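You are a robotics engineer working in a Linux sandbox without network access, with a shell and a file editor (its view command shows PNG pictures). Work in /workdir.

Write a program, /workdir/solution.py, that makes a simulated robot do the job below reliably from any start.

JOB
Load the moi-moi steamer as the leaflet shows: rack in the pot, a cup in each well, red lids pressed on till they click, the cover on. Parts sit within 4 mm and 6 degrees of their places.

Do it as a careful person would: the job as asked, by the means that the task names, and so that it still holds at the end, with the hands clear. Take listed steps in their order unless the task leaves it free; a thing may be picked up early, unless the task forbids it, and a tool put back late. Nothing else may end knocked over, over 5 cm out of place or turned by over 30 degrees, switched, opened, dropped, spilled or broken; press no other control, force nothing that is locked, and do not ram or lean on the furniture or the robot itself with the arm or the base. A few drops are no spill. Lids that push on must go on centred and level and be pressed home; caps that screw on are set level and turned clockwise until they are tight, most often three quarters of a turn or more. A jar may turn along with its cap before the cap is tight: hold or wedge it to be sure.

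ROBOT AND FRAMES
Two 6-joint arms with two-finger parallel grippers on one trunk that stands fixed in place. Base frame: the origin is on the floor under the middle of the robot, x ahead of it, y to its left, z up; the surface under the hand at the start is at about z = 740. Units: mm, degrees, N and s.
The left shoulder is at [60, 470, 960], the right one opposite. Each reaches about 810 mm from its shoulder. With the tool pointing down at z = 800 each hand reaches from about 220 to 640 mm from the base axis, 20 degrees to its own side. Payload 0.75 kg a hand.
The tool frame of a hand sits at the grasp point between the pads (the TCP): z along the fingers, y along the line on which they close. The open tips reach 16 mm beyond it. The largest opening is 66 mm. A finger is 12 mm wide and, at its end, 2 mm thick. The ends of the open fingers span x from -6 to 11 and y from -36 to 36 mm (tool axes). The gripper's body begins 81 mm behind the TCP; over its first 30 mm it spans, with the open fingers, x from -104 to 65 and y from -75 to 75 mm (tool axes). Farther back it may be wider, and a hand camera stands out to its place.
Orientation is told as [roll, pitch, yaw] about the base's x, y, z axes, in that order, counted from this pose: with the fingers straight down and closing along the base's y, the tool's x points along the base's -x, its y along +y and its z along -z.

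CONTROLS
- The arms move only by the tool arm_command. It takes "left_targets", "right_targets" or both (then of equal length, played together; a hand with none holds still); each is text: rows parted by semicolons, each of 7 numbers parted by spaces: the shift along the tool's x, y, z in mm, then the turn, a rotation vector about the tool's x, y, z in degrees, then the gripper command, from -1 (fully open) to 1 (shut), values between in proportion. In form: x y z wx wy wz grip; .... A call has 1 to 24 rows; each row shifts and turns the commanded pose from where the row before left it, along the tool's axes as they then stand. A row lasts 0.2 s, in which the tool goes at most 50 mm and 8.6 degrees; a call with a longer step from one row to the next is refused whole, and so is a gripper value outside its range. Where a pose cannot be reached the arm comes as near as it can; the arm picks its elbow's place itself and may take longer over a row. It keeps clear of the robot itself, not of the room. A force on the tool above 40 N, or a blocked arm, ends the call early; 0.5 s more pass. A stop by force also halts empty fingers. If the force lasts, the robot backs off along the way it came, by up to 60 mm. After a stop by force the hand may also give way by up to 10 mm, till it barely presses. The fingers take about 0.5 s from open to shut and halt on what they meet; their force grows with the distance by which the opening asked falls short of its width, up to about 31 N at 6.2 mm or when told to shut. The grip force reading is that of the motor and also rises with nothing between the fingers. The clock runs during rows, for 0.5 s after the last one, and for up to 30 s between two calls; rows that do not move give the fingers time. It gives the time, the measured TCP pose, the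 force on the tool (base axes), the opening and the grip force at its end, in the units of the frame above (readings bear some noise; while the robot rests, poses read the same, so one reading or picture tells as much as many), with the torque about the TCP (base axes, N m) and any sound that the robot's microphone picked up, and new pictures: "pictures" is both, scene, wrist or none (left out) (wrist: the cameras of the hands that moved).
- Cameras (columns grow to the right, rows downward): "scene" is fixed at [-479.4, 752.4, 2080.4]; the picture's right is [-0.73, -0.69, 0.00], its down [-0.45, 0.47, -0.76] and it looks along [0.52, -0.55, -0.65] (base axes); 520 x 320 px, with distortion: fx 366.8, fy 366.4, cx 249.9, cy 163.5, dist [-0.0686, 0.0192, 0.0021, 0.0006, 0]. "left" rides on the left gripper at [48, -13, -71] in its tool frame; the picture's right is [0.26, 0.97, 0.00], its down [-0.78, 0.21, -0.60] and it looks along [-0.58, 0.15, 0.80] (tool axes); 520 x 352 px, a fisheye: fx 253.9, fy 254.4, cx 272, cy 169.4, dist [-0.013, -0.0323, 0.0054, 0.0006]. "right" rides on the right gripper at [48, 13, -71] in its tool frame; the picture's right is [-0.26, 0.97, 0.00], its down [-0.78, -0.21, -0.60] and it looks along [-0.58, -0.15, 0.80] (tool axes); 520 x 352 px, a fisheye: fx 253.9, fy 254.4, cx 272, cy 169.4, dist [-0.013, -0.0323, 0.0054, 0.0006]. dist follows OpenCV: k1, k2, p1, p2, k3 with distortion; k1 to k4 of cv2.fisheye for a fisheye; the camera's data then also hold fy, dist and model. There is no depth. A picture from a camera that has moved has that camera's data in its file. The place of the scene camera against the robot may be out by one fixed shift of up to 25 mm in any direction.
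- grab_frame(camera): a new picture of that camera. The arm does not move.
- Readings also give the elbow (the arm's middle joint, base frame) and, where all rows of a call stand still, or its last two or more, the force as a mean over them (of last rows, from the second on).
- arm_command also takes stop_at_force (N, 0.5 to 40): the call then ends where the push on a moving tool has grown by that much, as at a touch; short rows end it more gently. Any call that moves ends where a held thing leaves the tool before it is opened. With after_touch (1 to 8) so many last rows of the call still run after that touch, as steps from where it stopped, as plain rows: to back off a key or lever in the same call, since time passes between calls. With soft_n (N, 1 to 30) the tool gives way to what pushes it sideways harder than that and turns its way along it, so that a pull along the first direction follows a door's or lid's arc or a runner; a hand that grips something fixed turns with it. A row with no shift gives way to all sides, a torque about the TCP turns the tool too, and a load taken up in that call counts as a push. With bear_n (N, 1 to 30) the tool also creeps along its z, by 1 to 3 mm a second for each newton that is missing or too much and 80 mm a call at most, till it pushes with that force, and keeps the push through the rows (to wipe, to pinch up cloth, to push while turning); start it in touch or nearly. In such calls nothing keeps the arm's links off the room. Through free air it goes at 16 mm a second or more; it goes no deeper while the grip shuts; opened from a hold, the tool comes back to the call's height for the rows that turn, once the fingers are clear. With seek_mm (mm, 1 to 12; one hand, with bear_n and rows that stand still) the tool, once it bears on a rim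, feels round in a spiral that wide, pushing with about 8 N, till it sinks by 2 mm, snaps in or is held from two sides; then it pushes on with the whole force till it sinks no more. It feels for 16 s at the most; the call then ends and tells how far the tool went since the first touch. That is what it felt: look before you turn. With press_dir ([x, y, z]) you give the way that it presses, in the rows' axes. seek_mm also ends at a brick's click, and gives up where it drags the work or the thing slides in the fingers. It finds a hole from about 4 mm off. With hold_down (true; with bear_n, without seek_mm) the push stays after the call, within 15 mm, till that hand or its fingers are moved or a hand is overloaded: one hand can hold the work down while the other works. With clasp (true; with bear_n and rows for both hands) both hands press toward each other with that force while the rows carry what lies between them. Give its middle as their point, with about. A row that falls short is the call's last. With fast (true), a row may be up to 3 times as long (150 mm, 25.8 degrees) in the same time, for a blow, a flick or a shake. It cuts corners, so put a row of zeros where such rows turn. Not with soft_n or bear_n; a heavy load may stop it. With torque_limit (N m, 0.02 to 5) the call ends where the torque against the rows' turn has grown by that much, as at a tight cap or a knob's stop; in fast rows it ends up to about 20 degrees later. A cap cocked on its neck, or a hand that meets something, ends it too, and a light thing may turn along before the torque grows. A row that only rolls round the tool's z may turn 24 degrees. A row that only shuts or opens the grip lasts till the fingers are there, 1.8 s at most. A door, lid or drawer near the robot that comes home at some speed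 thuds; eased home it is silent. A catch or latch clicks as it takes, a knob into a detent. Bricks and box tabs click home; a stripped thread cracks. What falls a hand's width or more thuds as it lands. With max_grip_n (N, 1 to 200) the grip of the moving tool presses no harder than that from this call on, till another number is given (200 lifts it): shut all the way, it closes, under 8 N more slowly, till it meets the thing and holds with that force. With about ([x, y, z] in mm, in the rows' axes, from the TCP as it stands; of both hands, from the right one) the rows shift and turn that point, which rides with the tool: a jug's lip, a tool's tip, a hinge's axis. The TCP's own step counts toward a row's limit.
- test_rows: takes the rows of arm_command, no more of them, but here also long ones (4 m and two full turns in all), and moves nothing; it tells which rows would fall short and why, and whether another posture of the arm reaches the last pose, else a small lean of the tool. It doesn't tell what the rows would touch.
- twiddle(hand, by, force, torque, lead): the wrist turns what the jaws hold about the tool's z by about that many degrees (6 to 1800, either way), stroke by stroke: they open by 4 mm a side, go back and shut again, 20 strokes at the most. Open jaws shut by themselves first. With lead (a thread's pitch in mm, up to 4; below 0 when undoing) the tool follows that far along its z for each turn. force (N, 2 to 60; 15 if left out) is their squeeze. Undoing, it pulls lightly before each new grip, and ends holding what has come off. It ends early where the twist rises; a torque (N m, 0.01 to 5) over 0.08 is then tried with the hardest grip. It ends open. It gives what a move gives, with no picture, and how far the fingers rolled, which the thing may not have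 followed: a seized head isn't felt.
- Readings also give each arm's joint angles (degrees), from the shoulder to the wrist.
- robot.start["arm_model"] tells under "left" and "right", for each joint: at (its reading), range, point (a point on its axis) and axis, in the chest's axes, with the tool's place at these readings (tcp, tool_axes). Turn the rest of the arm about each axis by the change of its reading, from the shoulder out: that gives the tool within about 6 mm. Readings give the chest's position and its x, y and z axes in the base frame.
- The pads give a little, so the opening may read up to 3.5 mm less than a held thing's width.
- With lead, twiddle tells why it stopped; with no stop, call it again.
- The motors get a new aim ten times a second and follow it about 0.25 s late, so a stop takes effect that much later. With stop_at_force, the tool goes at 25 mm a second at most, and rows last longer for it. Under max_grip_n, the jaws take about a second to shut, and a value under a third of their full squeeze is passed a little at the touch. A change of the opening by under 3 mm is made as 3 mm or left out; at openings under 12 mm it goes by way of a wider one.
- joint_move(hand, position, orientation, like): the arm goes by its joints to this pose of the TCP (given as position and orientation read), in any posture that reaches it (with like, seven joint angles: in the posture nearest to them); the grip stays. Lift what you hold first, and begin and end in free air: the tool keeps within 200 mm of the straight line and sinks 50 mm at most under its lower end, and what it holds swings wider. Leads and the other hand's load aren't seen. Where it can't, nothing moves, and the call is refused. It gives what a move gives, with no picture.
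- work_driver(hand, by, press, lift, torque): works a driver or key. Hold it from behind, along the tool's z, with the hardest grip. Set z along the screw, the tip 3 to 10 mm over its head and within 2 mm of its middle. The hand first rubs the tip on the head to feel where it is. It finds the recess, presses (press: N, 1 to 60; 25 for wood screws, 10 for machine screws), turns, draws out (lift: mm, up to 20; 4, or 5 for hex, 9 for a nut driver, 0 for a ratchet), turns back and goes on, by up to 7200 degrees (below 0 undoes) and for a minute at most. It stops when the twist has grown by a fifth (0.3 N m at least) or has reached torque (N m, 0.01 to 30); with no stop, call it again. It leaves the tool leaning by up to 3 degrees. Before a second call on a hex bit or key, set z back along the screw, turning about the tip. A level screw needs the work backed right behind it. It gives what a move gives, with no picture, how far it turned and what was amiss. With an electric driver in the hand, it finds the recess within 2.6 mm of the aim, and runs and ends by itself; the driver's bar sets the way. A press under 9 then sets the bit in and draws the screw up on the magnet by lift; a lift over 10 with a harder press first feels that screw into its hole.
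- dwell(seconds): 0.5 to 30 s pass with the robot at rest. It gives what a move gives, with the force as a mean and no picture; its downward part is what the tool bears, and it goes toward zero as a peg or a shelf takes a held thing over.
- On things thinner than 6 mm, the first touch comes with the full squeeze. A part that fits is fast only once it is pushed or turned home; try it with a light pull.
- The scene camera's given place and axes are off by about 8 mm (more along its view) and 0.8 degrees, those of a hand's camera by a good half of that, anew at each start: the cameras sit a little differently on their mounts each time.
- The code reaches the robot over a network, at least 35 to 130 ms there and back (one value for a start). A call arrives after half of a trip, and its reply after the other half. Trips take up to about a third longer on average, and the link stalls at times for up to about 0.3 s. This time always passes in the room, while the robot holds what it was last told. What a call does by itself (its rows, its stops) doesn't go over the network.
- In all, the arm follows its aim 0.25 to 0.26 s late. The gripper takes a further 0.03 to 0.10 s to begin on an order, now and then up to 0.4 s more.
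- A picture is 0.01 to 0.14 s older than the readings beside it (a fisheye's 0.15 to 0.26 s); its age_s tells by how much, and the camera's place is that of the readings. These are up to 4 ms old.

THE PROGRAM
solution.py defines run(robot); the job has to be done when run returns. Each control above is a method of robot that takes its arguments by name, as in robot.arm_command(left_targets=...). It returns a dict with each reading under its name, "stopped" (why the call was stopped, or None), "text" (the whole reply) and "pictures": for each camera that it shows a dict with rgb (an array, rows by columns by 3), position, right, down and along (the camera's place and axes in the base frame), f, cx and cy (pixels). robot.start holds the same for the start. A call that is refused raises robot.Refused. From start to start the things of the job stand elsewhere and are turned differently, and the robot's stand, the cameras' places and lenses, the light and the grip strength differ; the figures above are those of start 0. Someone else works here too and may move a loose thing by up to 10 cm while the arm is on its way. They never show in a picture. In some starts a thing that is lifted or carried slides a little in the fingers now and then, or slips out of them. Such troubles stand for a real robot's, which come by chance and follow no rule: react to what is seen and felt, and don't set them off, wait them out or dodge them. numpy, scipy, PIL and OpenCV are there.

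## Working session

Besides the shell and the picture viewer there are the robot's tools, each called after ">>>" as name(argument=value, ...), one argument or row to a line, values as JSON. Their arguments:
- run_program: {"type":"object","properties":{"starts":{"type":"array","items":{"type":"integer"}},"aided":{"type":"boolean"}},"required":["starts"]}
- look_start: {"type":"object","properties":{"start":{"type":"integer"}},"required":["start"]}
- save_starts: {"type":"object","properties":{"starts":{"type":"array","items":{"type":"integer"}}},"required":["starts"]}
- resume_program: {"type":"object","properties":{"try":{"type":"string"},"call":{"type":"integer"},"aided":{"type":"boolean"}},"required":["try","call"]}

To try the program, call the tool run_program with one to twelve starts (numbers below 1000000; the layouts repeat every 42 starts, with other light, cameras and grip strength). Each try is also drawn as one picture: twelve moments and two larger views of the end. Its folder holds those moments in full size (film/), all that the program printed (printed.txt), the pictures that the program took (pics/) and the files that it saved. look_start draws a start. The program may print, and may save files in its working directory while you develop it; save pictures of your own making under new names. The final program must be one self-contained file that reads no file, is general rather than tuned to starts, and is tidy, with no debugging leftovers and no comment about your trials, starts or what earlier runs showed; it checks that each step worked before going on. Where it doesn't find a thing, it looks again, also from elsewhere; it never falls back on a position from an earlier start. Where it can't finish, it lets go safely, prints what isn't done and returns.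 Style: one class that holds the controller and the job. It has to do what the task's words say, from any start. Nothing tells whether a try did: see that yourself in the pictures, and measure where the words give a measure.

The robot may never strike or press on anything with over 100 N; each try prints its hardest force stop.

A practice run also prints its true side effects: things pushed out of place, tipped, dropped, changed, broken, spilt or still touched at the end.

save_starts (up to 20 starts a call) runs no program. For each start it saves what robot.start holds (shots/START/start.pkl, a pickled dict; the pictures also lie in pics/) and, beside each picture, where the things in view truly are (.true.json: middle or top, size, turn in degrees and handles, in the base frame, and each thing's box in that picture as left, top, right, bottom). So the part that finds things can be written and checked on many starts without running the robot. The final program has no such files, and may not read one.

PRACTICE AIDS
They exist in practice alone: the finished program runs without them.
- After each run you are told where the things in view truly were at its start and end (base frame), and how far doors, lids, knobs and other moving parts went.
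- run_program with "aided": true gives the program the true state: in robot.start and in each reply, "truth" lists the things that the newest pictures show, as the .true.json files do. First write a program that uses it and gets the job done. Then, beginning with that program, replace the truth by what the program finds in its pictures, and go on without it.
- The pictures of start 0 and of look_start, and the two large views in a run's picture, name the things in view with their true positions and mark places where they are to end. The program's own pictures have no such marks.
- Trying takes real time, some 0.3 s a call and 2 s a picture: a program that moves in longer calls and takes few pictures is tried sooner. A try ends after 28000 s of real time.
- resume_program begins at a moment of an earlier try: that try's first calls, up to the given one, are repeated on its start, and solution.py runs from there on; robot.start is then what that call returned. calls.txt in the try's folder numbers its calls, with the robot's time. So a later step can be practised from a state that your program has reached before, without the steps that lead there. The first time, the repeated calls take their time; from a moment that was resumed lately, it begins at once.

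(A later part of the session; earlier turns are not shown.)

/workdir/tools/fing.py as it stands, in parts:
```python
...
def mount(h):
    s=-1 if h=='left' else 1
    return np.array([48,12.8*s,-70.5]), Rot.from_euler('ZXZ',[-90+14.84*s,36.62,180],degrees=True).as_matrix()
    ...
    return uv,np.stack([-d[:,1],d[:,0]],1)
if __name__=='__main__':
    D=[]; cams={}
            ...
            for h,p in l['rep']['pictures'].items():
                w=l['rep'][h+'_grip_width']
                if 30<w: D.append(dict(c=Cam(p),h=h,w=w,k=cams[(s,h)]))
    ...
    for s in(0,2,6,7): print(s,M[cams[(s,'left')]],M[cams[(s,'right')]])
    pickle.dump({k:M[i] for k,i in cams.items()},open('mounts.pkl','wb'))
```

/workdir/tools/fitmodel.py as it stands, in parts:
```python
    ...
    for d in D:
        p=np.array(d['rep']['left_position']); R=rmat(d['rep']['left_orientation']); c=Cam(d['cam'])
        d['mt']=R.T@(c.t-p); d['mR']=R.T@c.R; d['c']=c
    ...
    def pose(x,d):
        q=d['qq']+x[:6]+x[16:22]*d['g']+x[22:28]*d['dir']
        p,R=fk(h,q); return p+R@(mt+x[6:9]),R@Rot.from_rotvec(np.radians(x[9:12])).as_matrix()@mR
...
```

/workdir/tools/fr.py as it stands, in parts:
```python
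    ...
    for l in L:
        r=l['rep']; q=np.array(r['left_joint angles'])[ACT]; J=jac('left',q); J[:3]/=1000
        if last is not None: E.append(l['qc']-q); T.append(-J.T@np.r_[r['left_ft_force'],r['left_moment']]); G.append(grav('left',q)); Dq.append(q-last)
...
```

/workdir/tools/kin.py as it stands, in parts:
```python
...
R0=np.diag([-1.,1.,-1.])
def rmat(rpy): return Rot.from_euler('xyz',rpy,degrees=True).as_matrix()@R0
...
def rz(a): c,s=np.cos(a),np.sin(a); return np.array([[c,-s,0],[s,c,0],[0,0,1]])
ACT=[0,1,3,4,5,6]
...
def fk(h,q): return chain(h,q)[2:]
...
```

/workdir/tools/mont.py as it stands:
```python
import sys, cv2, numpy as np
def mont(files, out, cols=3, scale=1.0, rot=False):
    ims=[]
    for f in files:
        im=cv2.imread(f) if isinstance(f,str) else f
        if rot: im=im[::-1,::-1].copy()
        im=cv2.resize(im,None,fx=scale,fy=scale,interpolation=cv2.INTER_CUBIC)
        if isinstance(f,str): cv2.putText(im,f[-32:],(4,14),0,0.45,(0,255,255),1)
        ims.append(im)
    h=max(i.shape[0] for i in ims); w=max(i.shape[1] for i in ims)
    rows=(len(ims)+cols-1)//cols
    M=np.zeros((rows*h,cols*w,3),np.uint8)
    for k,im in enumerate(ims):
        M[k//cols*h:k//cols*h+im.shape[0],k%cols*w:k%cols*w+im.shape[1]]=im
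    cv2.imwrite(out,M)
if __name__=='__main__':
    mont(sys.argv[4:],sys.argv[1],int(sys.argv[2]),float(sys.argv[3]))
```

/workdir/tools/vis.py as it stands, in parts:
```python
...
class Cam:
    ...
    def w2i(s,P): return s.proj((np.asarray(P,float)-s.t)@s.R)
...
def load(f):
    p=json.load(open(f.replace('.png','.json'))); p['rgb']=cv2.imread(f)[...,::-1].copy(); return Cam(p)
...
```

>>> run_program(
  starts=[26],
  aided=true,
)

```text
start 26: the program ran to its end; ended at 105 s after 57 calls; force stops 1, the hardest at 49 N; side effects: none; picture: runs/008_start26/film.png
truly, at the start (base frame, mm): steamer pot middle [609.0, 41.0, 790.0], turned 0.0 degrees; steamer rack middle [589.0, 280.0, 782.0], turned 1.0 degrees; moi-moi cup middle [369.0, 389.0, 765.0], turned -152.0 degrees; moi-moi cup middle [335.0, 193.0, 765.0], turned 76.0 degrees; moi-moi cup middle [774.0, 459.0, 765.0], turned 175.0 degrees; moi-moi cup middle [475.0, 447.0, 765.0], turned -104.0 degrees; moi-moi cup middle [457.0, 539.0, 765.0], turned -158.0 degrees; steamer cover middle [645.0, -210.0, 760.0], turned -90.0 degrees; red cup lid middle [369.0, -118.0, 746.0], turned 46.0 degrees; red cup lid middle [452.0, -210.0, 746.0], turned -98.0 degrees; red cup lid middle [369.0, 10.0, 746.0], turned -78.0 degrees; red cup lid middle [419.0, -472.0, 746.0], turned 52.0 degrees; red cup lid middle [624.0, -460.0, 746.0], turned -10.0 degrees
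truly, at the end (base frame, mm): steamer pot middle [609.0, 41.0, 790.0], turned 0.0 degrees; steamer rack middle [589.0, 280.0, 782.0], turned 1.0 degrees; moi-moi cup middle [369.0, 389.0, 765.0], turned -152.0 degrees; moi-moi cup middle [335.0, 193.0, 765.0], turned 76.0 degrees; moi-moi cup middle [774.0, 459.0, 765.0], turned 175.0 degrees; moi-moi cup middle [457.0, 539.0, 765.0], turned -158.0 degrees; steamer cover middle [645.0, -210.0, 760.0], turned -90.0 degrees; red cup lid middle [369.0, -118.0, 746.0], turned 46.0 degrees; red cup lid middle [452.0, -210.0, 746.0], turned -98.0 degrees; red cup lid middle [369.0, 10.0, 746.0], turned -78.0 degrees; red cup lid middle [419.0, -472.0, 746.0], turned 52.0 degrees; red cup lid middle [624.0, -460.0, 746.0], turned -10.0 degrees
skip [520, 60, 980] None
775 [304.2, -235.6, 781.4] [2.1, 0.2, 3.1]
770 [304.2, -235.6, 775.8] [1.5, 0.7, 2.7]
765 [304.2, -235.5, 771.1] [1.2, 1.1, 1.5]
760 [304.0, -235.5, 766.1] [2.1, 1.2, 2.7]
755 [304.1, -235.4, 761.2] [0.9, 0.7, 2.0]
750 [303.3, -235.8, 757.4] [-1.3, -1.7, 9.2]
745 [303.4, -235.8, 757.2] [-4.1, -4.0, 25.6]
740 [303.4, -235.7, 757.1] [-7.3, -8.8, 37.4]
5 [303.3, -235.9, 757.4] [0.8, -0.3, -0.1] [-1.4, -1.5, 9.1] [0.03, -0.07, -0.01] [ 0.14  1.26  0.59 -0.4  -0.09  0.28] [-0.04 -2.66 -0.55 -0.01  0.38 -0.  ] None
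10 [303.4, -235.9, 757.1] [0.9, -0.2, -0.1] [2.1, 0.2, 24.3] [-0.14, 0.25, -0.03] [ 0.23  2.4   1.19 -0.68 -0.01  0.61] [-0.44 -8.55 -4.7  -0.13 -0.4   0.  ] None
15 [303.5, -235.9, 756.9] [0.8, -0.3, 0.0] [1.4, -0.1, 38.1] [-0.04, 0.31, 0.0] [ 0.16  3.57  1.79 -0.42  0.06  0.4 ] [ -0.35 -13.06  -6.62  -0.1   -0.3    0.  ] None
STOP stopped in row 3 (right hand): the force on the tool passed its limit at 49 N (the readings are from after the stop); the commanded pose is now the measured one
20 [304.1, -238.5, 757.4] [0.8, -0.1, -0.5] [-1.2, -2.1, 1.7] [-0.07, 0.05, 0.01] [ 0.63  4.96  2.18 -0.68 -0.03  0.6 ] [-0.23 -0.1   0.78 -0.07  0.46 -0.  ] stopped in row 3 (right hand): the force on the tool passed its limit at 49 N (the readings are from after the stop); the commanded pose is now the measured one
25 [304.3, -238.2, 757.1] [0.9, -0.2, -0.4] [0.5, -0.9, 16.6] [-0.08, 0.28, -0.04] [ 0.62  6.14  2.73 -0.7   0.22  0.7 ] [-0.34 -5.56 -2.58 -0.1   0.   -0.  ] None
30 [304.2, -238.1, 757.0] [0.7, -0.2, -0.2] [1.0, -1.5, 24.5] [0.05, 0.13, 0.14] [ 0.51  7.28  3.42 -0.43  0.09  0.55] [-0.6  -8.21 -3.84 -0.18 -0.01  0.  ] None
20 [304.1, -238.1, 757.4] [0.7, -0.2, -0.3] [-0.5, -1.6, 2.3] [0.02, -0.06, 0.05] [ 0.5   4.93  2.24 -0.41 -0.06  0.44] [-0.27 -0.48  0.29 -0.08  0.29 -0.  ] None
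10 [311.5, -229.9, 767.9] [2.5, -1.7, -0.3] [-0.9, -1.2, -5.1] [-0.01, -0.05, -0.05] [ 0.51  3.93  1.75 -0.93  0.09  0.91] [-0.08  2.02  1.5  -0.03  0.31 -0.  ] None
0 [323.5, -218.6, 787.5] [5.1, -4.5, -0.5] [0.3, 0.1, -4.2] [0.01, 0.02, -0.07] [ 0.47  4.14  1.53 -0.8   0.26  0.73] [-0.05  1.36  0.55 -0.02 -0.04  0.  ] None
[313.2, -230.6, 877.6] [4.5, -4.3, -0.3]
```

```bash
cd /workdir; ls runs/008_start26/pics/*.png | wc -l; python3 - <<'E'
import sys; sys.path.insert(0,'tools')
from mont import *
import pickle
L=[l for l in pickle.load(open('runs/008_start26/log.pkl','rb')) if l['rep']['pictures']]
print(len(L),[ (i,l['h'][0],l['cmd'][0].round().tolist()) for i,l in enumerate(L)][6:])
g=lambda i:list(L[i]['rep']['pictures'].values())[0]['rgb'][::-1,::-1,::-1][60:340,70:450].copy()
mont([g(i) for i in (7,10,15,22,23,24)],'view/a.png',3,1.6)
E
```

```text
30
27 [(6, 'l', [460.0, 270.0, 800.0]), (7, 'l', [465.0, 270.0, 780.0]), (8, 'l', [740.0, 459.0, 850.0]), (9, 'l', [725.0, 459.0, 800.0]), (10, 'l', [725.0, 459.0, 778.0]), (11, 'l', [475.0, 447.0, 860.0]), (12, 'l', [475.0, 447.0, 825.0]), (13, 'l', [475.0, 447.0, 830.0]), (14, 'l', [475.0, 447.0, 850.0]), (15, 'l', [450.0, 60.0, 870.0]), (16, 'l', [590.0, 60.0, 920.0]), (17, 'r', [400.0, -300.0, 950.0]), (18, 'r', [400.0, -300.0, 900.0]), (19, 'r', [400.0, -300.0, 900.0]), (20, 'r', [419.0, -472.0, 810.0]), (21, 'r', [419.0, -472.0, 780.0]), (22, 'r', [575.0, -460.0, 778.0]), (23, 'r', [545.0, -290.0, 785.0]), (24, 'r', [600.0, -245.0, 800.0]), (25, 'r', [620.0, -230.0, 900.0]), (26, 'r', [540.0, -230.0, 950.0])]
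```

View /workdir/view/a.png

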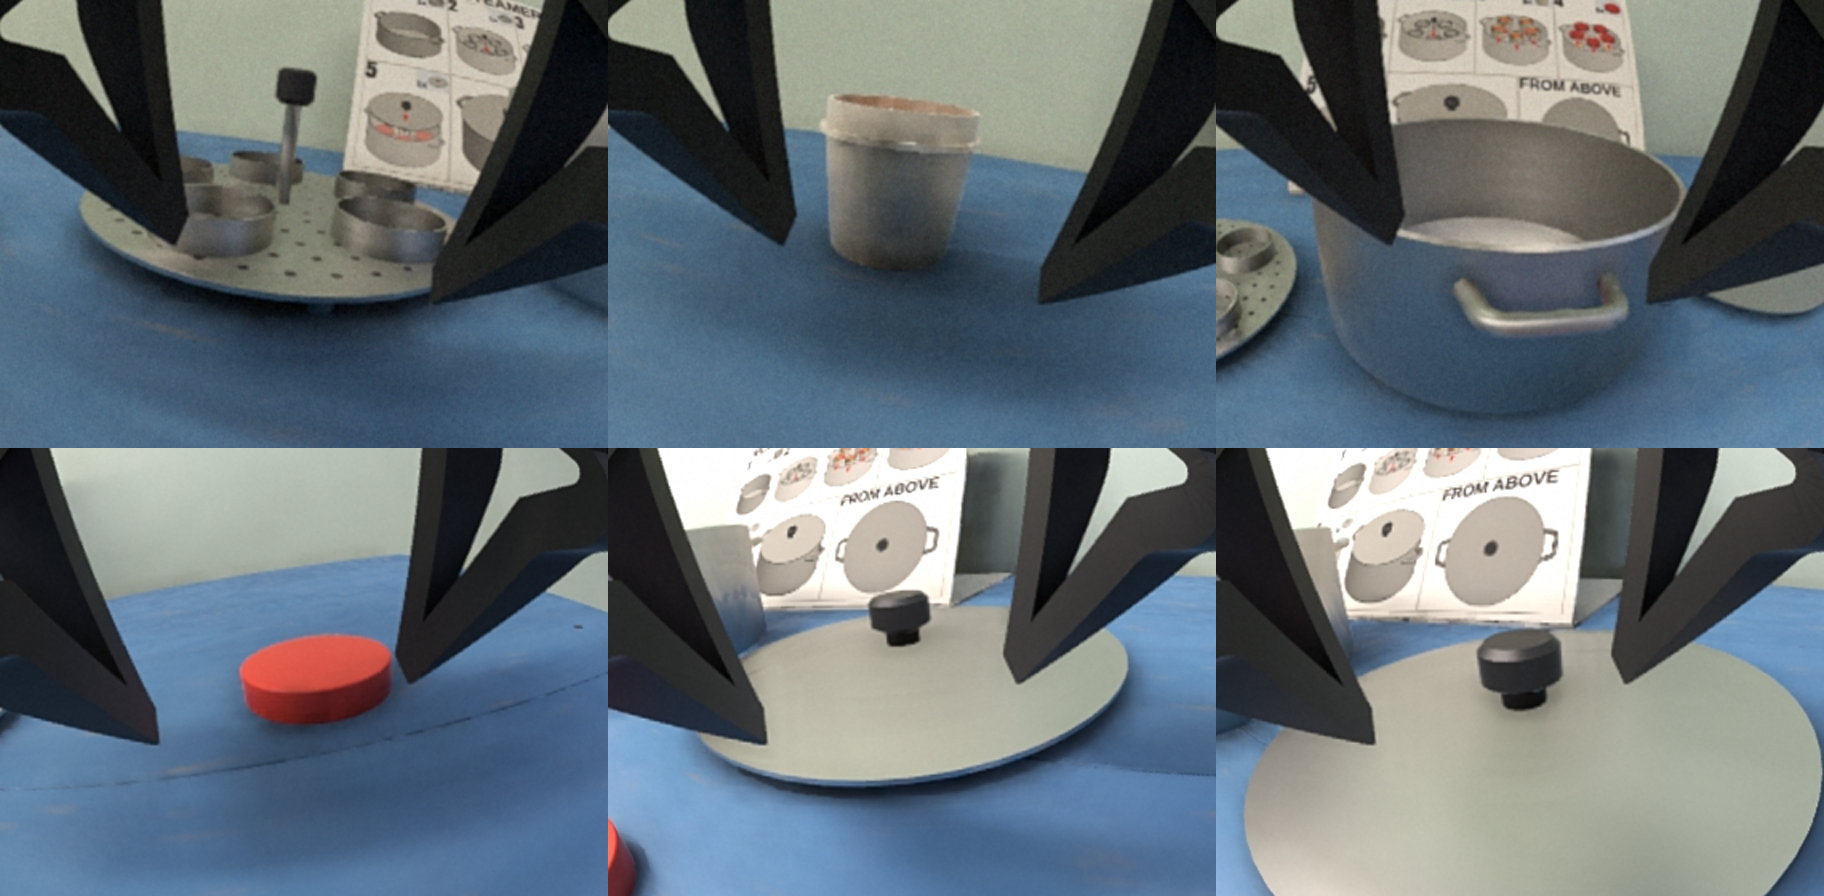

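```bash
cd /workdir; cat > tools/geo1.py <<'E'
import sys; sys.path.insert(0,'tools')
from vis import *
from kin import *
import fing, pnp
from mont import mont
np.set_printoptions(suppress=True,linewidth=160,precision=2)
M=pickle.load(open('mounts.pkl','rb'))
L=[l for l in pickle.load(open('runs/008_start26/log.pkl','rb')) if l['rep']['pictures']]
def readq(r,h):
    qj=np.array(r[h+'_joint angles'])[ACT]; p=np.array(r[h+'_position']); R=rmat(r[h+'_orientation'])
    def f(q):
        a,b=fk(h,q); return np.r_[(q-qj)/.04,(a-p)/.1,Rot.from_matrix(b@R.T).as_rotvec(degrees=True)/.04]
    return least_squares(f,qj).x
for l in L:
    l['q']=readq(l['rep'],l['h']); l['c']=Cam(l['rep']['pictures'][l['h']])
def setpose(l,off,dm=np.zeros(6)):
    h=l['h']; m=M[(26,h)]+dm; t,R=fing.mount(h); p,Q=fk(h,l['q']+off)
    l['c'].t=p+Q@(t+m[:3]); l['c'].R=Q@Rot.from_rotvec(m[3:],degrees=True).as_matrix()@R
if __name__=='__main__':
    D=[]
    for l in L[:6]:
        setpose(l,np.zeros(6)); n,x,rms,H,B,idx=pnp.fit(l['c'],np.array([589,280]),1,zp=754); print(n,rms,x[:3],np.degrees(x[3:])); D.append((l,H,B))
    sig=np.array([1.5,1,1,3,3,3]+[.5]*3+[.2]*3+[.3,.3,5,.4,.02])
    def res(z):
        x=z*sig; o=[z*.3]; c0=np.array([589,280,754.])
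        for l,H,B in D:
            setpose(l,x[:6],x[6:12]); o.append((l['c'].w2i((H-c0)@rz(np.radians(x[15])).T*(1+x[16])+c0+x[12:15])-B).ravel()*.4)
        return np.concatenate(o)
    r=least_squares(res,np.zeros(17)); x=r.x*sig; print(x,x[16]*100,r.fun[17:].std()/.4)
    for l in L[:17]: setpose(l,x[:6],x[6:12])
    def side(l,c,half,z0,z1,res):
        cam=l['c']; d=np.array(c)-cam.t[:2]; d/=np.linalg.norm(d); u=np.array([d[1],-d[0]])
        a,z=np.meshgrid(np.arange(-half,half,res),np.arange(z1,z0,-res)); P=np.stack([c[0]+a*u[0],c[1]+a*u[1],z],-1); uv=cam.w2i(P).astype(np.float32)
        im=cv2.remap(cam.rgb,uv[...,0],uv[...,1],cv2.INTER_CUBIC); im=(255*(im/255.)**.7).astype(np.uint8)
        for zz in range(z0,z1,10):
            cv2.putText(im,str(zz),(0,int((z1-zz)/res)),0,.4,(255,255,0),1)
            for aa in range(-half,half+1,10): cv2.circle(im,(int((aa+half)/res),int((z1-zz)/res)),1,(255,0,0),-1)
        print(cam.t); return im[...,::-1].copy()
    mont([side(L[10],(774,459),40,730,800,.11),side(L[7],(589,280),50,740,830,.14)],'view/a.png',2)
    pickle.dump(x,open('cal26.pkl','wb'))
E
python3 tools/geo1.py
```

```text
62 0.3100379858919883 [ 0.57 -5.24 -2.  ] [ 4.5  -0.02 -0.3 ]
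53 0.2514668406334582 [ 0.81 -5.33 -5.19] [ 4.54  0.02 -0.28]
55 0.29391261059136503 [ 1.61 -3.66 -2.71] [ 3.59 -0.43 -1.46]
57 0.2998612058712216 [ 0.9  -4.8   2.27] [ 4.17  0.22 -0.15]
57 0.3003849363836993 [ 0.23 -3.71 -1.36] [ 3.46  1.07 -2.14]
55 0.3893860966057691 [ 0.55 -4.26 -2.23] [ 4.07 -0.06 -0.81]
[ 1.21 -0.3  -1.13 -3.8   2.5   1.23 -1.57 -0.11 -1.3  -0.07 -0.07  0.04 -2.2   0.81 16.42 -0.23 -0.02] -2.3105405317416348 0.38909892742611346
[640.5  441.96 812.55]
[387.36 252.69 819.32]
```

View /workdir/view/a.png

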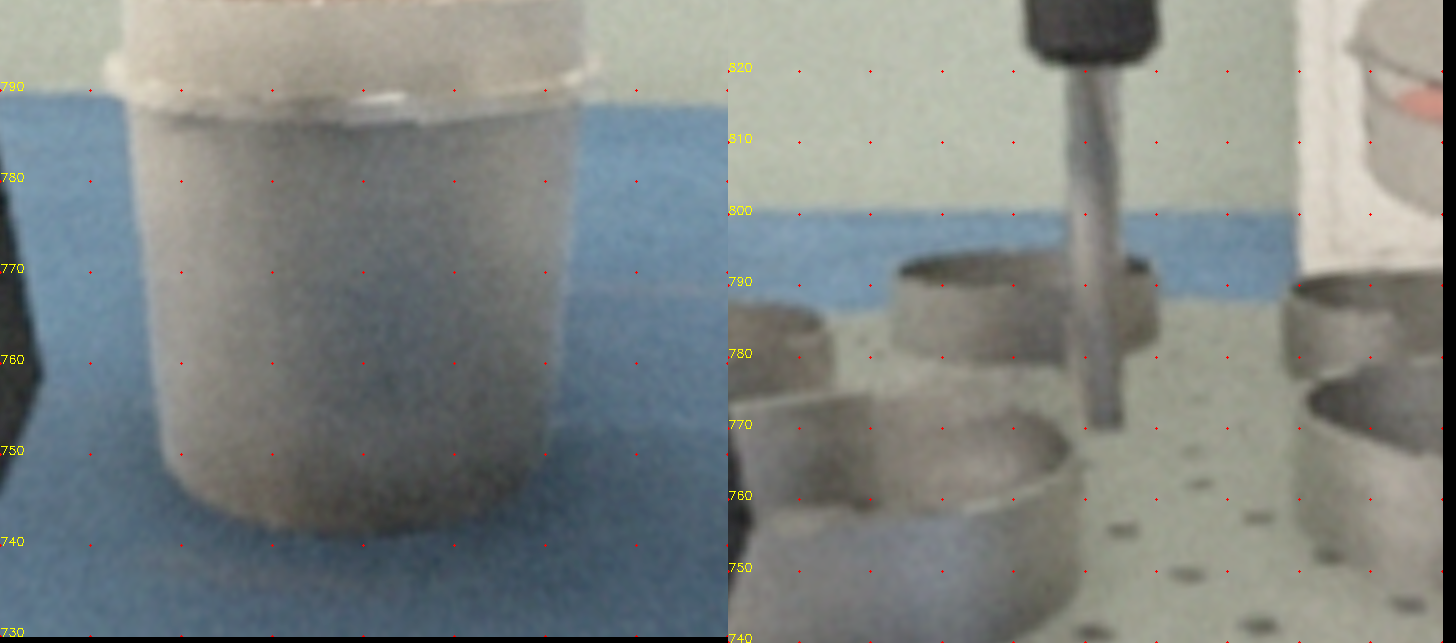

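```bash
cd /workdir; mkdir -p src; cat > src/a_head.py <<'E'
"""Load the moi-moi steamer: rack into the pot, a cup into each well, lids pressed on, cover on.

Units are mm, degrees and N. Every part is round, so the hand cameras find it by fitting its
outline. The same fits calibrate the arms, whose readings are a few degrees off. The pot is
first drawn to where both hands reach into it.
"""
from types import SimpleNamespace as Record

import cv2
import numpy as np
from scipy import ndimage
from scipy.spatial import cKDTree
from scipy.spatial.transform import Rotation

HANDS = ("left", "right")
SIDE = {"left": 1.0, "right": -1.0}
JOINTS = [0, 1, 3, 4, 5, 6]
UP = np.array([0.0, 0.0, 1.0])
TOOL_DOWN = np.diag([-1.0, 1.0, -1.0])
TABLE_Z = 740.0

# A part's origin is the middle of its main circle, `level` above its foot. `circles` are
# (radius, height from the origin) and make up the outline that the camera sees.
PARTS = {
    "lid": Record(count=5, level=12.0, radius=28.0, circles=[(28.0, 0.0), (28.0, -12.0)]),
    "cup": Record(count=5, level=50.0, radius=27.0, circles=[(24.0, 0.0), (23.5, -10.0)]),
    "rack": Record(count=1, level=18.0, radius=102.0, circles=[(102.0, 0.0)]),
    "cover": Record(count=1, level=10.0, radius=115.0, circles=[(115.0, 0.0)]),
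    "pot": Record(count=1, level=100.0, radius=112.0, circles=[(112.0, 0.0)]),
}
HOLE_RINGS = [(20.0, 8), (32.0, 12), (46.0, 18), (60.0, 24), (74.0, 30), (88.0, 36)]
HOLES = np.array([[r * np.cos(2 * np.pi * k / n), r * np.sin(2 * np.pi * k / n), 0.0]
                  for r, n in HOLE_RINGS for k in range(n)])

# Spread of each arm's unknowns: joint offsets, sag under gravity, camera shift, camera turn.
ARM_SPREAD = np.array([1.2, 0.8, 1.0, 3.0, 3.0, 3.0] + [0.001, 0.7, 0.7, 1.0, 1.0, 0.001]
                      + [0.5] * 3 + [0.2] * 3)


def turn(axis, degrees):
    """Rotation about the x (0), y (1) or z (2) axis."""
    c, s = np.cos(np.radians(degrees)), np.sin(np.radians(degrees))
    i, j = (axis + 1) % 3, (axis + 2) % 3
    m = np.eye(3)
    m[i, i], m[i, j], m[j, i], m[j, j] = c, -s, s, c
    return m


def spin(vector):
    """Rotation matrix of a rotation vector in degrees."""
    return cv2.Rodrigues(np.radians(np.asarray(vector, float)))[0]


def angle_of(matrix):
    """Rotation vector, in degrees, of a rotation matrix."""
    return Rotation.from_matrix(matrix).as_rotvec(degrees=True)


def wrap(degrees, period=360.0):
    return (degrees + period / 2) % period - period / 2


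def bearing(vector):
    return np.degrees(np.arctan2(vector[1], vector[0]))


def radial(degrees):
    """Level unit vectors at these bearings."""
    a = np.radians(degrees)
    return np.stack([np.cos(a), np.sin(a), np.zeros_like(a)], -1)


def apart(a, b):
    """Level distance."""
    return float(np.hypot(a[0] - b[0], a[1] - b[1]))


def tilt_of(axes):
    return float(np.degrees(np.arccos(np.clip(axes[2, 2], -1, 1))))


def sample(image, uv):
    return ndimage.map_coordinates(image, [uv[..., 1], uv[..., 0]], order=1, mode="constant")


class Steamer:
    """Controller and job."""

E
cat > src/b_kin.py <<'E'
    # ------------------------------------------------------------------ kinematics

    def make_arm(self, hand):
        model = self.reply["arm_model"][hand]
        points = np.array(model["point"], float)
        upper, fore = points[3] - points[1], points[5] - points[3]
        arm = Record(
            hand=hand, side=SIDE[hand], shoulder=points[1] + self.reply["chest position"],
            upper=np.linalg.norm(upper), fore=np.linalg.norm(fore),
            tool=np.linalg.norm(model["tcp"] - points[5]),
            crook=model["at"][3] - np.degrees(np.arccos(
                upper @ fore / np.linalg.norm(upper) / np.linalg.norm(fore))),
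            limits=np.array(model["range"], float)[JOINTS],
            mount=np.zeros(6), errors=np.zeros(len(ARM_SPREAD)))
        return arm

    @staticmethod
    def chain(arm, q):
        """Tool pose at joint angles q, with each joint's axis and a point on it."""
        base = turn(2, -arm.side * q[0])
        elbow = arm.shoulder + arm.upper * (base @ turn(1, q[1] + arm.crook))[:, 2]
        fore = base @ turn(1, q[1] + q[2])
        wrist = elbow + arm.fore * fore[:, 2]
        rolled = fore @ turn(2, -arm.side * q[3])
        axes = rolled @ turn(1, q[4]) @ turn(2, -arm.side * q[5])
        return Record(
            p=wrist + arm.tool * axes[:, 2], R=axes,
            points=np.array([arm.shoulder, arm.shoulder, elbow, wrist, wrist, wrist]),
            axes=np.array([-arm.side * UP, base[:, 1], base[:, 1], -arm.side * fore[:, 2],
                           rolled[:, 1], -arm.side * axes[:, 2]]))

    @staticmethod
    def jacobian(links, point):
        """Shift of a point on the tool (mm) and turn of the tool (degrees) per joint degree."""
        return np.vstack([np.radians(np.cross(links.axes, point - links.points)).T, links.axes.T])

    @staticmethod
    def inverse(arm, p, R):
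        """Joint angles for a tool pose, or None where the arm is too short."""
        w = p - arm.tool * R[:, 2] - arm.shoulder
        c = (w @ w - arm.upper ** 2 - arm.fore ** 2) / (2 * arm.upper * arm.fore)
        if abs(c) > 1:
            return None
        bend = np.arccos(c)
        rise = np.degrees(np.arctan2(np.hypot(w[0], w[1]), w[2])
                          - np.arctan2(arm.fore * np.sin(bend), arm.upper + arm.fore * c))
        m = (turn(2, bearing(w)) @ turn(1, rise + np.degrees(bend))).T @ R
        return np.array([-arm.side * bearing(w), rise - arm.crook, np.degrees(bend) + arm.crook,
                         -arm.side * bearing(m[:, 2]), tilt_of(m),
                         -arm.side * bearing([-m[2, 0], m[2, 1]])])

    def read_joints(self, arm):
        """Joint readings, made finer with the reading of the tool's pose."""
        q = np.array(self.reply[arm.hand + "_joint angles"], float)[JOINTS]
        R = Rotation.from_euler("xyz", self.reply[arm.hand + "_orientation"],
                                degrees=True).as_matrix() @ TOOL_DOWN
        links = self.chain(arm, q)
        gap = np.r_[self.reply[arm.hand + "_position"] - links.p, angle_of(R @ links.R.T)]
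        weights = np.array([0.4, 0.4, 0.4, 1.0, 1.0, 1.0])
        J = self.jacobian(links, links.p) * weights[:, None]
        return q + np.linalg.solve(J.T @ J + np.eye(6), J.T @ (gap * weights))

    def gravity(self, arm, q):
        """Gravity's torque on each joint, as a share of its largest."""
        links = self.chain(arm, q)
        levers = np.cross(links.points[3] + 90 * links.R[:, 2] - links.points, -UP)
        return (levers * links.axes).sum(1) / [600, 600, 300, 90, 90, 90]

    def true_joints(self, arm, q):
        return q + arm.errors[:6] + arm.errors[6:12] * self.gravity(arm, q)

    def camera_pose(self, arm, q):
        """Calibrated tool pose, camera place and camera axes at the joint readings q."""
        links = self.chain(arm, self.true_joints(arm, q))
        place, axes = self.camera_mount(arm, arm.mount + arm.errors[12:])
        return links, links.p + links.R @ place, links.R @ axes

    @staticmethod
    def camera_mount(arm, error):
        axes = turn(2, -90 - 14.84 * arm.side) @ turn(0, 36.62) @ turn(2, 180)
        return np.array([48.0, -12.8 * arm.side, -70.5]) + error[:3], spin(error[3:]) @ axes

E
cat > src/c_vis.py <<'E'
    # ------------------------------------------------------------------ pictures

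    @staticmethod
    def project(view, points):
        """Pixels of points given in the camera's axes."""
        r = np.hypot(points[..., 0], points[..., 1]) + 1e-9
        t = np.minimum(np.arctan2(r, points[..., 2]), 1.4)
        d = t * np.polyval(view.lens, t * t)
        return points[..., :2] * (d / r)[..., None] * view.focal + view.centre

    def pixels(self, view, points):
        return self.project(view, (points - view.eye) @ view.axes)

    @staticmethod
    def on_level(view, uv, z):
        """Where the rays through these pixels meet the height z."""
        x = (uv - view.centre) / view.focal
        d = np.hypot(x[..., 0], x[..., 1]) + 1e-9
        t = d
        for _ in range(10):
            t = d / np.polyval(view.lens, t * t)
        rays = np.concatenate([x * (np.sin(t) / d)[..., None], np.cos(t)[..., None]], -1) @ view.axes.T
        return view.eye + rays * ((z - view.eye[2]) / np.minimum(rays[..., 2], -1e-3))[..., None]

    def make_view(self, arm, picture):
        """A hand camera's picture with its pose and its colour classes."""
        rgb = np.asarray(picture["rgb"], np.float32)
        view = Record(arm=arm, q=self.read_joints(arm), width=self.reply[arm.hand + "_grip_width"],
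                      rgb=rgb, grey=rgb.mean(2), warmth=rgb[..., 0] - rgb[..., 2], specks=None,
                      focal=np.array([picture["f"], picture["fy"]]),
                      centre=np.array([picture["cx"], picture["cy"]]),
                      lens=np.r_[np.asarray(picture["dist"])[3::-1], 1.0])
        view.tool, view.eye, view.axes = self.camera_pose(arm, view.q)
        r, g, b = cv2.split(cv2.GaussianBlur(rgb, (0, 0), 0.8))
        cool = (b - r) / (b + r + 20)
        table = cool > 0.12
        view.cool = float(np.median(cool[table])) if table.mean() > 0.02 else 0.3
        hue = (g - b) / np.maximum(r - b, 1)
        view.colour = {"table": cool > 0.5 * view.cool,
                       "lid": (cool < -0.25) & (hue < 0.24),
                       "cup": (cool < -0.27) & (hue >= 0.24) & (hue < 0.8) & (r > 70)}
        view.clear = self.clear_of_fingers(view)
        return view

    def clear_of_fingers(self, view):
        """Mask of the pixels that show neither the fingers nor the dark round the lens."""
        rows, cols = view.grey.shape
        u, v = np.meshgrid(np.arange(cols), np.arange(rows))
        mask = (np.hypot(*(np.stack([u, v], -1) - view.centre).transpose(2, 0, 1) / view.focal[0]) < 0.98)
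        mask = mask.astype(np.uint8)
        place, axes = self.camera_mount(view.arm, view.arm.mount)
        for side in (-1, 1):
            for corners in FINGER_BLOCKS:
                points = (corners + [0, view.width / 2, 0]) * [1, side, 1]
                for i, a in enumerate(points):
                    for j, b in enumerate(points[:i]):
                        edge = np.linspace(a, b, 6)
                        for c in points[:j]:
                            face = self.project(view, (np.vstack([edge, np.linspace(b, c, 6), np.linspace(c, a, 6)]) - place) @ axes)
                            cv2.fillPoly(mask, [np.round(face).astype(np.int32)], 0)
        return cv2.erode(mask, np.ones((7, 7), np.uint8), borderValue=0)

    @staticmethod
    def find_edges(image, uv, normals, reach):
        """Along each normal, the offset and the size of the steepest fall in the image."""
        steps = np.arange(-reach - 2, reach + 2.01, 0.5)
        along = normals[:, ::-1] * [-1, 1]
        line = uv[:, None] + steps[None, :, None] * normals[:, None]
        profile = sum(sample(image, line + k * along[:, None]) for k in (-1, 0, 1)) / 3
        fall = -2 * ndimage.gaussian_filter1d(profile, 1.6, axis=1, order=1, mode="nearest")[:, 3:-3]
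        i = np.clip(fall.argmax(1), 1, fall.shape[1] - 2)
        a, b, c = (fall[np.arange(len(uv)), i + k] for k in (-1, 0, 1))
        shift = 0.25 * (a - c) / np.minimum(a - 2 * b + c, -1e-9)
        return steps[3:-3][i] + np.clip(shift, -0.5, 0.5), b * ((b >= a) & (b >= c))

    def calibrate_mount(self, view):
        """Find how the camera sits on the hand from the outline of the open fingers."""
        points, tangents = [], []
        for side in (-1, 1):
            near, far = np.array([8.0, 1.44, 16.2]), np.array([-1.85, -0.12, 16.0])
            back, inner = np.array([0.197, 0.442, -1.0]), np.array([-0.369, 0.104, -1.0])
            tip = np.array([near[0], far[1], far[2]])
            for start, way, steps, sense in ((near, back, np.linspace(3, 28, 12), -1),
                                             (tip, far - tip, np.linspace(0.2, 0.8, 6), 1),
                                             (far, inner, np.linspace(3, 45, 14), 1)):
                points += [(start + s * way + [0, view.width / 2, 0]) * [1, side, 1] for s in steps]
                tangents += [side * sense * way / np.linalg.norm(way) * [1, side, 1]] * len(steps)
        points, tangents = np.array(points), np.array(tangents)

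        def seen(error, at=points):
            place, axes = self.camera_mount(view.arm, error)
            return self.project(view, (at - place) @ axes)

        def normals(error):
            d = seen(error, points + 0.1 * tangents) - seen(error)
            return d[:, ::-1] * [1, -1] / np.linalg.norm(d, axis=1)[:, None]

        light = view.rgb[..., 2] / np.median(view.rgb[..., 2][view.clear > 0])
        soft, inward = cv2.GaussianBlur(light, (0, 0), 1.5), normals(np.zeros(6))
        grid = np.mgrid[-14:15, -14:15, -14:15:2].reshape(3, -1).T
        uv = seen(np.zeros(6), points - grid[:, None])
        score = np.clip(sample(soft, uv - 3 * inward) - sample(soft, uv + 3 * inward), -0.5, 0.5)
        error = np.r_[grid[score.mean(1).argmax()], np.zeros(3)]
        spread = np.array([4.0, 4.0, 4.0, 0.25, 0.25, 0.25])
        for reach in (6, 4, 2, 2):
            uv, n = seen(error), normals(error)
            offset, size = self.find_edges(light, uv, n, reach)
            J = np.array([((seen(error + 1e-3 * e) - uv) * n).sum(1) / 1e-3 for e in np.eye(6)]).T
            w = (size > 0.05) / (1 + (offset * 4 / reach) ** 2) / 0.5 ** 2
            error = error + np.linalg.solve(J.T @ (w[:, None] * J) + np.diag(spread ** -2),
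                                            J.T @ (w * offset) - error / spread ** 2)
        if np.mean((size > 0.05) & (np.abs(offset) < 0.7)) < 0.7:
            return False
        view.arm.mount = error
        return True

    # ------------------------------------------------------------------ fitting parts

    @staticmethod
    def outline(kind, eye, count=72):
        """Points and outward directions of a part's outline as seen from `eye` (part's axes).

        A cup shows as its batter, bounded by the rim; the other parts by their silhouettes.
        """
        radii, heights = np.array(PARTS[kind].circles).T
        out = radial(np.arange(count) * 360.0 / count)
        scale = eye[2] / np.maximum(eye[2] - heights, 1.0)
        centres = np.outer(1 - scale, eye * [1, 1, 0])
        support = out @ centres.T + radii * scale
        i = support.argmin(1) if kind == "cup" else support.argmax(1)
        keep = np.ones(count, bool)
        if kind == "cup":
            flat = centres[i] + out * (radii * scale)[i, None]
            keep = np.linalg.norm(flat - centres[1 - i], axis=1) < (radii * scale)[1 - i] - 0.4
            keep |= np.linalg.norm(centres[1]) < 1.5
        return (out * radii[i, None] + np.outer(heights[i], UP))[keep], out[keep]

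    def match_outline(self, view, kind, p, R, reach):
        """Pair a part's outline with edges: part points, edge pixels, normals, share in view."""
        points, out = self.outline(kind, (view.eye - p) @ R)
        uv = self.pixels(view, p + points @ R.T)
        d = self.pixels(view, p + (points + 0.1 * np.cross(UP, out)) @ R.T) - uv
        normals = d[:, ::-1] * [-1, 1] / (np.linalg.norm(d, axis=1)[:, None] + 1e-12)
        offset, size = self.find_edges(view.warmth, uv, normals, reach)
        edge = uv + offset[:, None] * normals
        inner, outer = edge - 3 * normals, edge + 3 * normals
        shown = (sample(view.clear, inner) > 0) & (sample(view.clear, outer) > 0)

        def coloured(name, at):
            return sample(view.colour[name].view(np.uint8), at) > 0

        if kind in ("lid", "cup"):
            good = coloured(kind, inner) & ~coloured("lid", outer) & (size > 6)
        else:
            good = coloured("table", outer) & ~coloured("table", edge - 2 * normals) & (size > 3)
        good &= shown
        return points[good], edge[good], normals[good], len(points)

    @staticmethod
    def find_specks(view):
        """Middles of small dark spots: the rack's holes are among them."""
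        if view.specks is None:
            shade = np.log(view.grey + 10)
            soft = cv2.GaussianBlur(shade, (0, 0), 1.5)
            dip = cv2.GaussianBlur(shade, (0, 0), 3.0) - soft
            xx, yy, xy = (cv2.Sobel(soft, -1, i, j) for i, j in ((2, 0), (0, 2), (1, 1)))
            y, x = np.nonzero((dip == cv2.dilate(dip, np.ones((5, 5)))) & (dip > 0.04)
                              & (xx * yy - xy * xy > 0.15 * (xx + yy) ** 2)
                              & (view.clear > 0) & ~view.colour["table"])
            shifts = [(a - b) / (2 * np.minimum(a - 2 * dip[y, x] + b, -1e-9))
                      for a, b in ((dip[y, x - 1], dip[y, x + 1]), (dip[y - 1, x], dip[y + 1, x]))]
            view.specks = np.vstack([np.stack([x + shifts[0], y + shifts[1]], 1), [[-99.0, -99.0]]])
        return view.specks

    def match_holes(self, view, p, R, reach):
        """Pair the rack's holes with dark specks, as two measurements for each."""
        specks = self.find_specks(view)
        gap, j = cKDTree(specks).query(self.pixels(view, p + HOLES @ R.T))
        good = gap < reach
        return (np.repeat(HOLES[good], 2, 0), np.repeat(specks[j[good]], 2, 0),
                np.tile(np.eye(2), (good.sum(), 1)), 2 * len(HOLES))

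    def fit(self, view, kind, p0, R0, spread, reaches, holes=False):
        """Refine a part's pose on a picture. `spread` is the doubt about p0, R0 in its own axes.

        The result's `share` tells how much of the part matched; `terms` and `gaps` hold what
        the picture alone says about the pose.
        """
        p, R = p0.copy(), R0.copy()
        prior = 1 / np.r_[spread, 0.2]
        swell = 0.0
        for reach in reaches:
            points, found, normals, total = (self.match_holes(view, p, R, reach) if holes
                                             else self.match_outline(view, kind, p, R, reach))
            if len(points) < 8:
                return None
            for _ in range(3):
                world = p + points @ R.T
                uv = self.pixels(view, world)
                gap = ((uv - found) * normals).sum(1) + swell
                pull = np.stack([((self.pixels(view, world + 0.01 * e) - uv) * normals).sum(1) / 0.01
                                 for e in R.T], 1)
                J = np.c_[pull, np.radians(np.cross(points, pull)), np.full(len(gap), float(not holes))]
                w = 1 / (1 + (gap / max(0.5, reach / 4)) ** 2) ** 2 / 0.6 ** 2
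                off = np.r_[(p - p0) @ R, angle_of(R0.T @ R), swell]
                normal, slope = J.T @ (w[:, None] * J), J.T @ (w * gap)
                step = -np.linalg.solve(normal + np.diag(prior ** 2), slope + off * prior ** 2)
                p, R, swell = p + R @ step[:3], R @ spin(step[3:6]), swell + step[6]
        near = np.abs(gap) < 1.0
        doubt = np.sqrt(np.diag(np.linalg.inv(normal + np.diag(prior ** 2))))
        slope = slope + normal @ step + np.r_[np.zeros(6), swell * prior[6] ** 2]
        normal = normal + np.diag([0, 0, 0, 0, 0, 1e-3, prior[6] ** 2])
        spare = normal[:5, 5:] @ np.linalg.inv(normal[5:, 5:])
        values, vectors = np.linalg.eigh(normal[:5, :5] - spare @ normal[5:, :5])
        root = np.sqrt(np.maximum(values, 1e-9))
        return Record(kind=kind, p=p, R=R, share=near.sum() / total, agree=near.mean(), doubt=doubt,
                      raw=(points[near], found[near], normals[near], holes),
                      terms=root[:, None] * vectors.T,
                      gaps=vectors.T @ (slope[:5] - spare @ slope[5:]) / root)

    def spot_small(self, view, kind, z):
        """Rough places of the lids or cups that show, taking their tops to be at height z."""
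        mask = cv2.morphologyEx(view.colour[kind].astype(np.uint8) & view.clear, cv2.MORPH_OPEN,
                                np.ones((3, 3), np.uint8))
        places = []
        for contour in cv2.findContours(mask, cv2.RETR_EXTERNAL, cv2.CHAIN_APPROX_NONE)[0]:
            if len(contour) < 20:
                continue
            flat = self.on_level(view, contour[:, 0].astype(float), z - 5)[:, :2]
            middle, radius = cv2.minEnclosingCircle(flat.astype(np.float32))
            if 0.55 < radius / PARTS[kind].circles[0][0] < 1.7 and apart(middle, view.eye) < 2.2 * (view.eye[2] - z) + 60:
                places.append(np.array([middle[0], middle[1], z]))
        return places

    def spot_large(self, view, kind, z):
        """Rough place of the best circle of this part's size against the table, and its score."""
        cell, cells = 3.0, 200
        grid = np.mgrid[-cells:cells + 1, -cells:cells + 1].transpose(1, 2, 0) * cell + view.eye[:2]
        uv = self.pixels(view, np.dstack([grid, np.full(grid.shape[:2], z)])).astype(np.float32)
        table, other = (cv2.remap((mask & (view.clear > 0)).astype(np.float32), uv, None, cv2.INTER_LINEAR)
                        for mask in (view.colour["table"], ~view.colour["table"]))
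        score = np.zeros_like(table)
        for out in radial(np.arange(0.0, 360.0, 7.5))[:, :2]:
            inner, outer = (-np.round(out * (PARTS[kind].radius + d) / cell).astype(int) for d in (-6, 6))
            score += np.roll(other, inner, (0, 1)) * np.roll(table, outer, (0, 1)) / 48
        score = cv2.GaussianBlur(score, (0, 0), 1.0)
        best = np.unravel_index(score.argmax(), score.shape)
        return np.r_[grid[best], z], float(score[best])

    def lock_holes(self, view, p, shift):
        """The rack's pose from its holes, within `shift` of p; its turn is known up to 60 degrees."""
        specks = self.on_level(view, self.find_specks(view), p[2])[:, :2] - p[:2]
        specks = specks[np.linalg.norm(specks, axis=1) < 95 + shift]
        if len(specks) < 8:
            return None
        trials = []
        for yaw in np.arange(0.0, 60.0, 1.5):
            votes = (specks[:, None] - (HOLES @ turn(2, yaw).T)[None, :, :2]).reshape(-1, 2)
            tally = np.histogram2d(*votes.T, bins=2 * shift, range=[[-shift, shift]] * 2)[0]
            tally = ndimage.gaussian_filter(tally, 1.0, mode="constant")
            best = np.unravel_index(tally.argmax(), tally.shape)
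            trials.append((tally[best], yaw, np.r_[np.array(best) - shift + 0.5, 0.0]))
        fits = [self.fit(view, "rack", p + step, turn(2, yaw), [5, 5, 2, 1, 1, 3], (2.5, 2, 1.5, 1.2), True)
                for _, yaw, step in sorted(trials, key=lambda t: -t[0])[:4]]
        return max((f for f in fits if f), key=lambda f: f.share, default=None)

E
cat >> src/a_head.py <<'E'
E
python3 - <<'E'
s=open('/workdir/src/a_head.py').read()
s=s.replace('''# Spread of each''','''# Corners of the blocks that a finger fills, from its inner face, in the tool's axes.
FINGER_BLOCKS = [
    np.array([[8, 0, 16], [8, 1.5, 16], [-2, 0, 16], [23, 5, -60], [23, 36, -60], [-30, 8, -60]], float),
    np.array([[30, 5, -34], [30, 30, -34], [30, 5, -62], [30, 36, -62], [10, 28, -30]], float),
]

# Spread of each''')
open('/workdir/src/a_head.py','w').write(s)
E
cat > tools/dev.py <<'E'
import sys,pickle,glob,numpy as np,cv2
sys.path.insert(0,'tools')
src=''.join(open(f).read() for f in sorted(glob.glob('src/[a-z]_*.py')))
exec(compile(src,'src_all','exec'))
from mont import mont
np.set_printoptions(suppress=True,linewidth=170,precision=2)
def bare(start):
    s=Steamer.__new__(Steamer); s.reply=start; s.arms={h:s.make_arm(h) for h in HANDS}; return s
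def start(n): return pickle.load(open(f'shots/{n}/start.pkl','rb'))
def draw(v,fits=(),scale=2,gamma=.8):
    im=(255*(v.rgb/255)**gamma).astype(np.uint8)[...,::-1]; im=cv2.resize(im,None,fx=scale,fy=scale,interpolation=cv2.INTER_CUBIC)
    for c in cv2.findContours(v.clear,cv2.RETR_LIST,cv2.CHAIN_APPROX_NONE)[0]: cv2.polylines(im,[(c*scale).astype(np.int32)],True,(0,255,255),1)
    for f in fits:
        for u in f.raw[1]: cv2.circle(im,tuple(((u+.5)*scale-.5).round().astype(int)),1,(0,255,0),-1)
    return im
E
cat > tools/t1.py <<'E'
exec(open('tools/dev.py').read())
import time
s=bare(start(6)); print(vars(s.arms['left']))
M=pickle.load(open('mounts.pkl','rb'))
bad=0;d=[]
for n in range(40):
    s=bare(start(n))
    for h in HANDS:
        v=s.make_view(s.arms[h],s.reply['pictures'][h]); ok=s.calibrate_mount(v); bad+=not ok; d.append(s.arms[h].mount-M[(n,h)])
print(bad,np.abs(d).max(0),np.mean(d,0))
s=bare(start(6)); ims=[]; R=[]
for h in HANDS: s.calibrate_mount(s.make_view(s.arms[h],s.reply['pictures'][h]))
L=pickle.load(open('runs/005_start6/log.pkl','rb'))
for l in L:
    s.reply=l['rep']; a=s.arms[l['h']]; q=np.array(s.reply[a.hand+'_joint angles'])[JOINTS]; R.append(s.chain(a,q).p-s.reply[a.hand+'_position'])
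print(np.mean(R,0),np.std(R,0))
for i in (1,3,4,8,9,11):
    l=L[i]; s.reply=l['rep']; t=time.time(); v=s.make_view(s.arms[l['h']],l['rep']['pictures'][l['h']]); ims.append(draw(v,scale=1))
print(time.time()-t)
mont(ims,'view/a.png',3)
E
python3 tools/t1.py
```

```text
{'hand': 'left', 'side': 1.0, 'shoulder': array([ 60.1, 470. , 960. ]), 'upper': np.float64(305.8222522969838), 'fore': np.float64(299.99983333328703), 'tool': np.float64(199.73945529113672), 'crook': np.float64(11.24795058388807), 'limits': array([[-175.,  175.],
       [-104.,   70.],
       [   2.,  178.],
       [-175.,  175.],
       [-105.,  126.],
       [-175.,  175.]]), 'mount': array([0., 0., 0., 0., 0., 0.]), 'errors': array([0., 0., 0., 0., 0., 0., 0., 0., 0., 0., 0., 0., 0., 0., 0., 0., 0., 0.])}
0 [0.24 0.46 0.57 0.18 0.19 0.16] [-0.06  0.01 -0.    0.   -0.    0.01]
[ 0.06  0.   -0.11] [0.22 0.15 0.28]
0.01586127281188965
```

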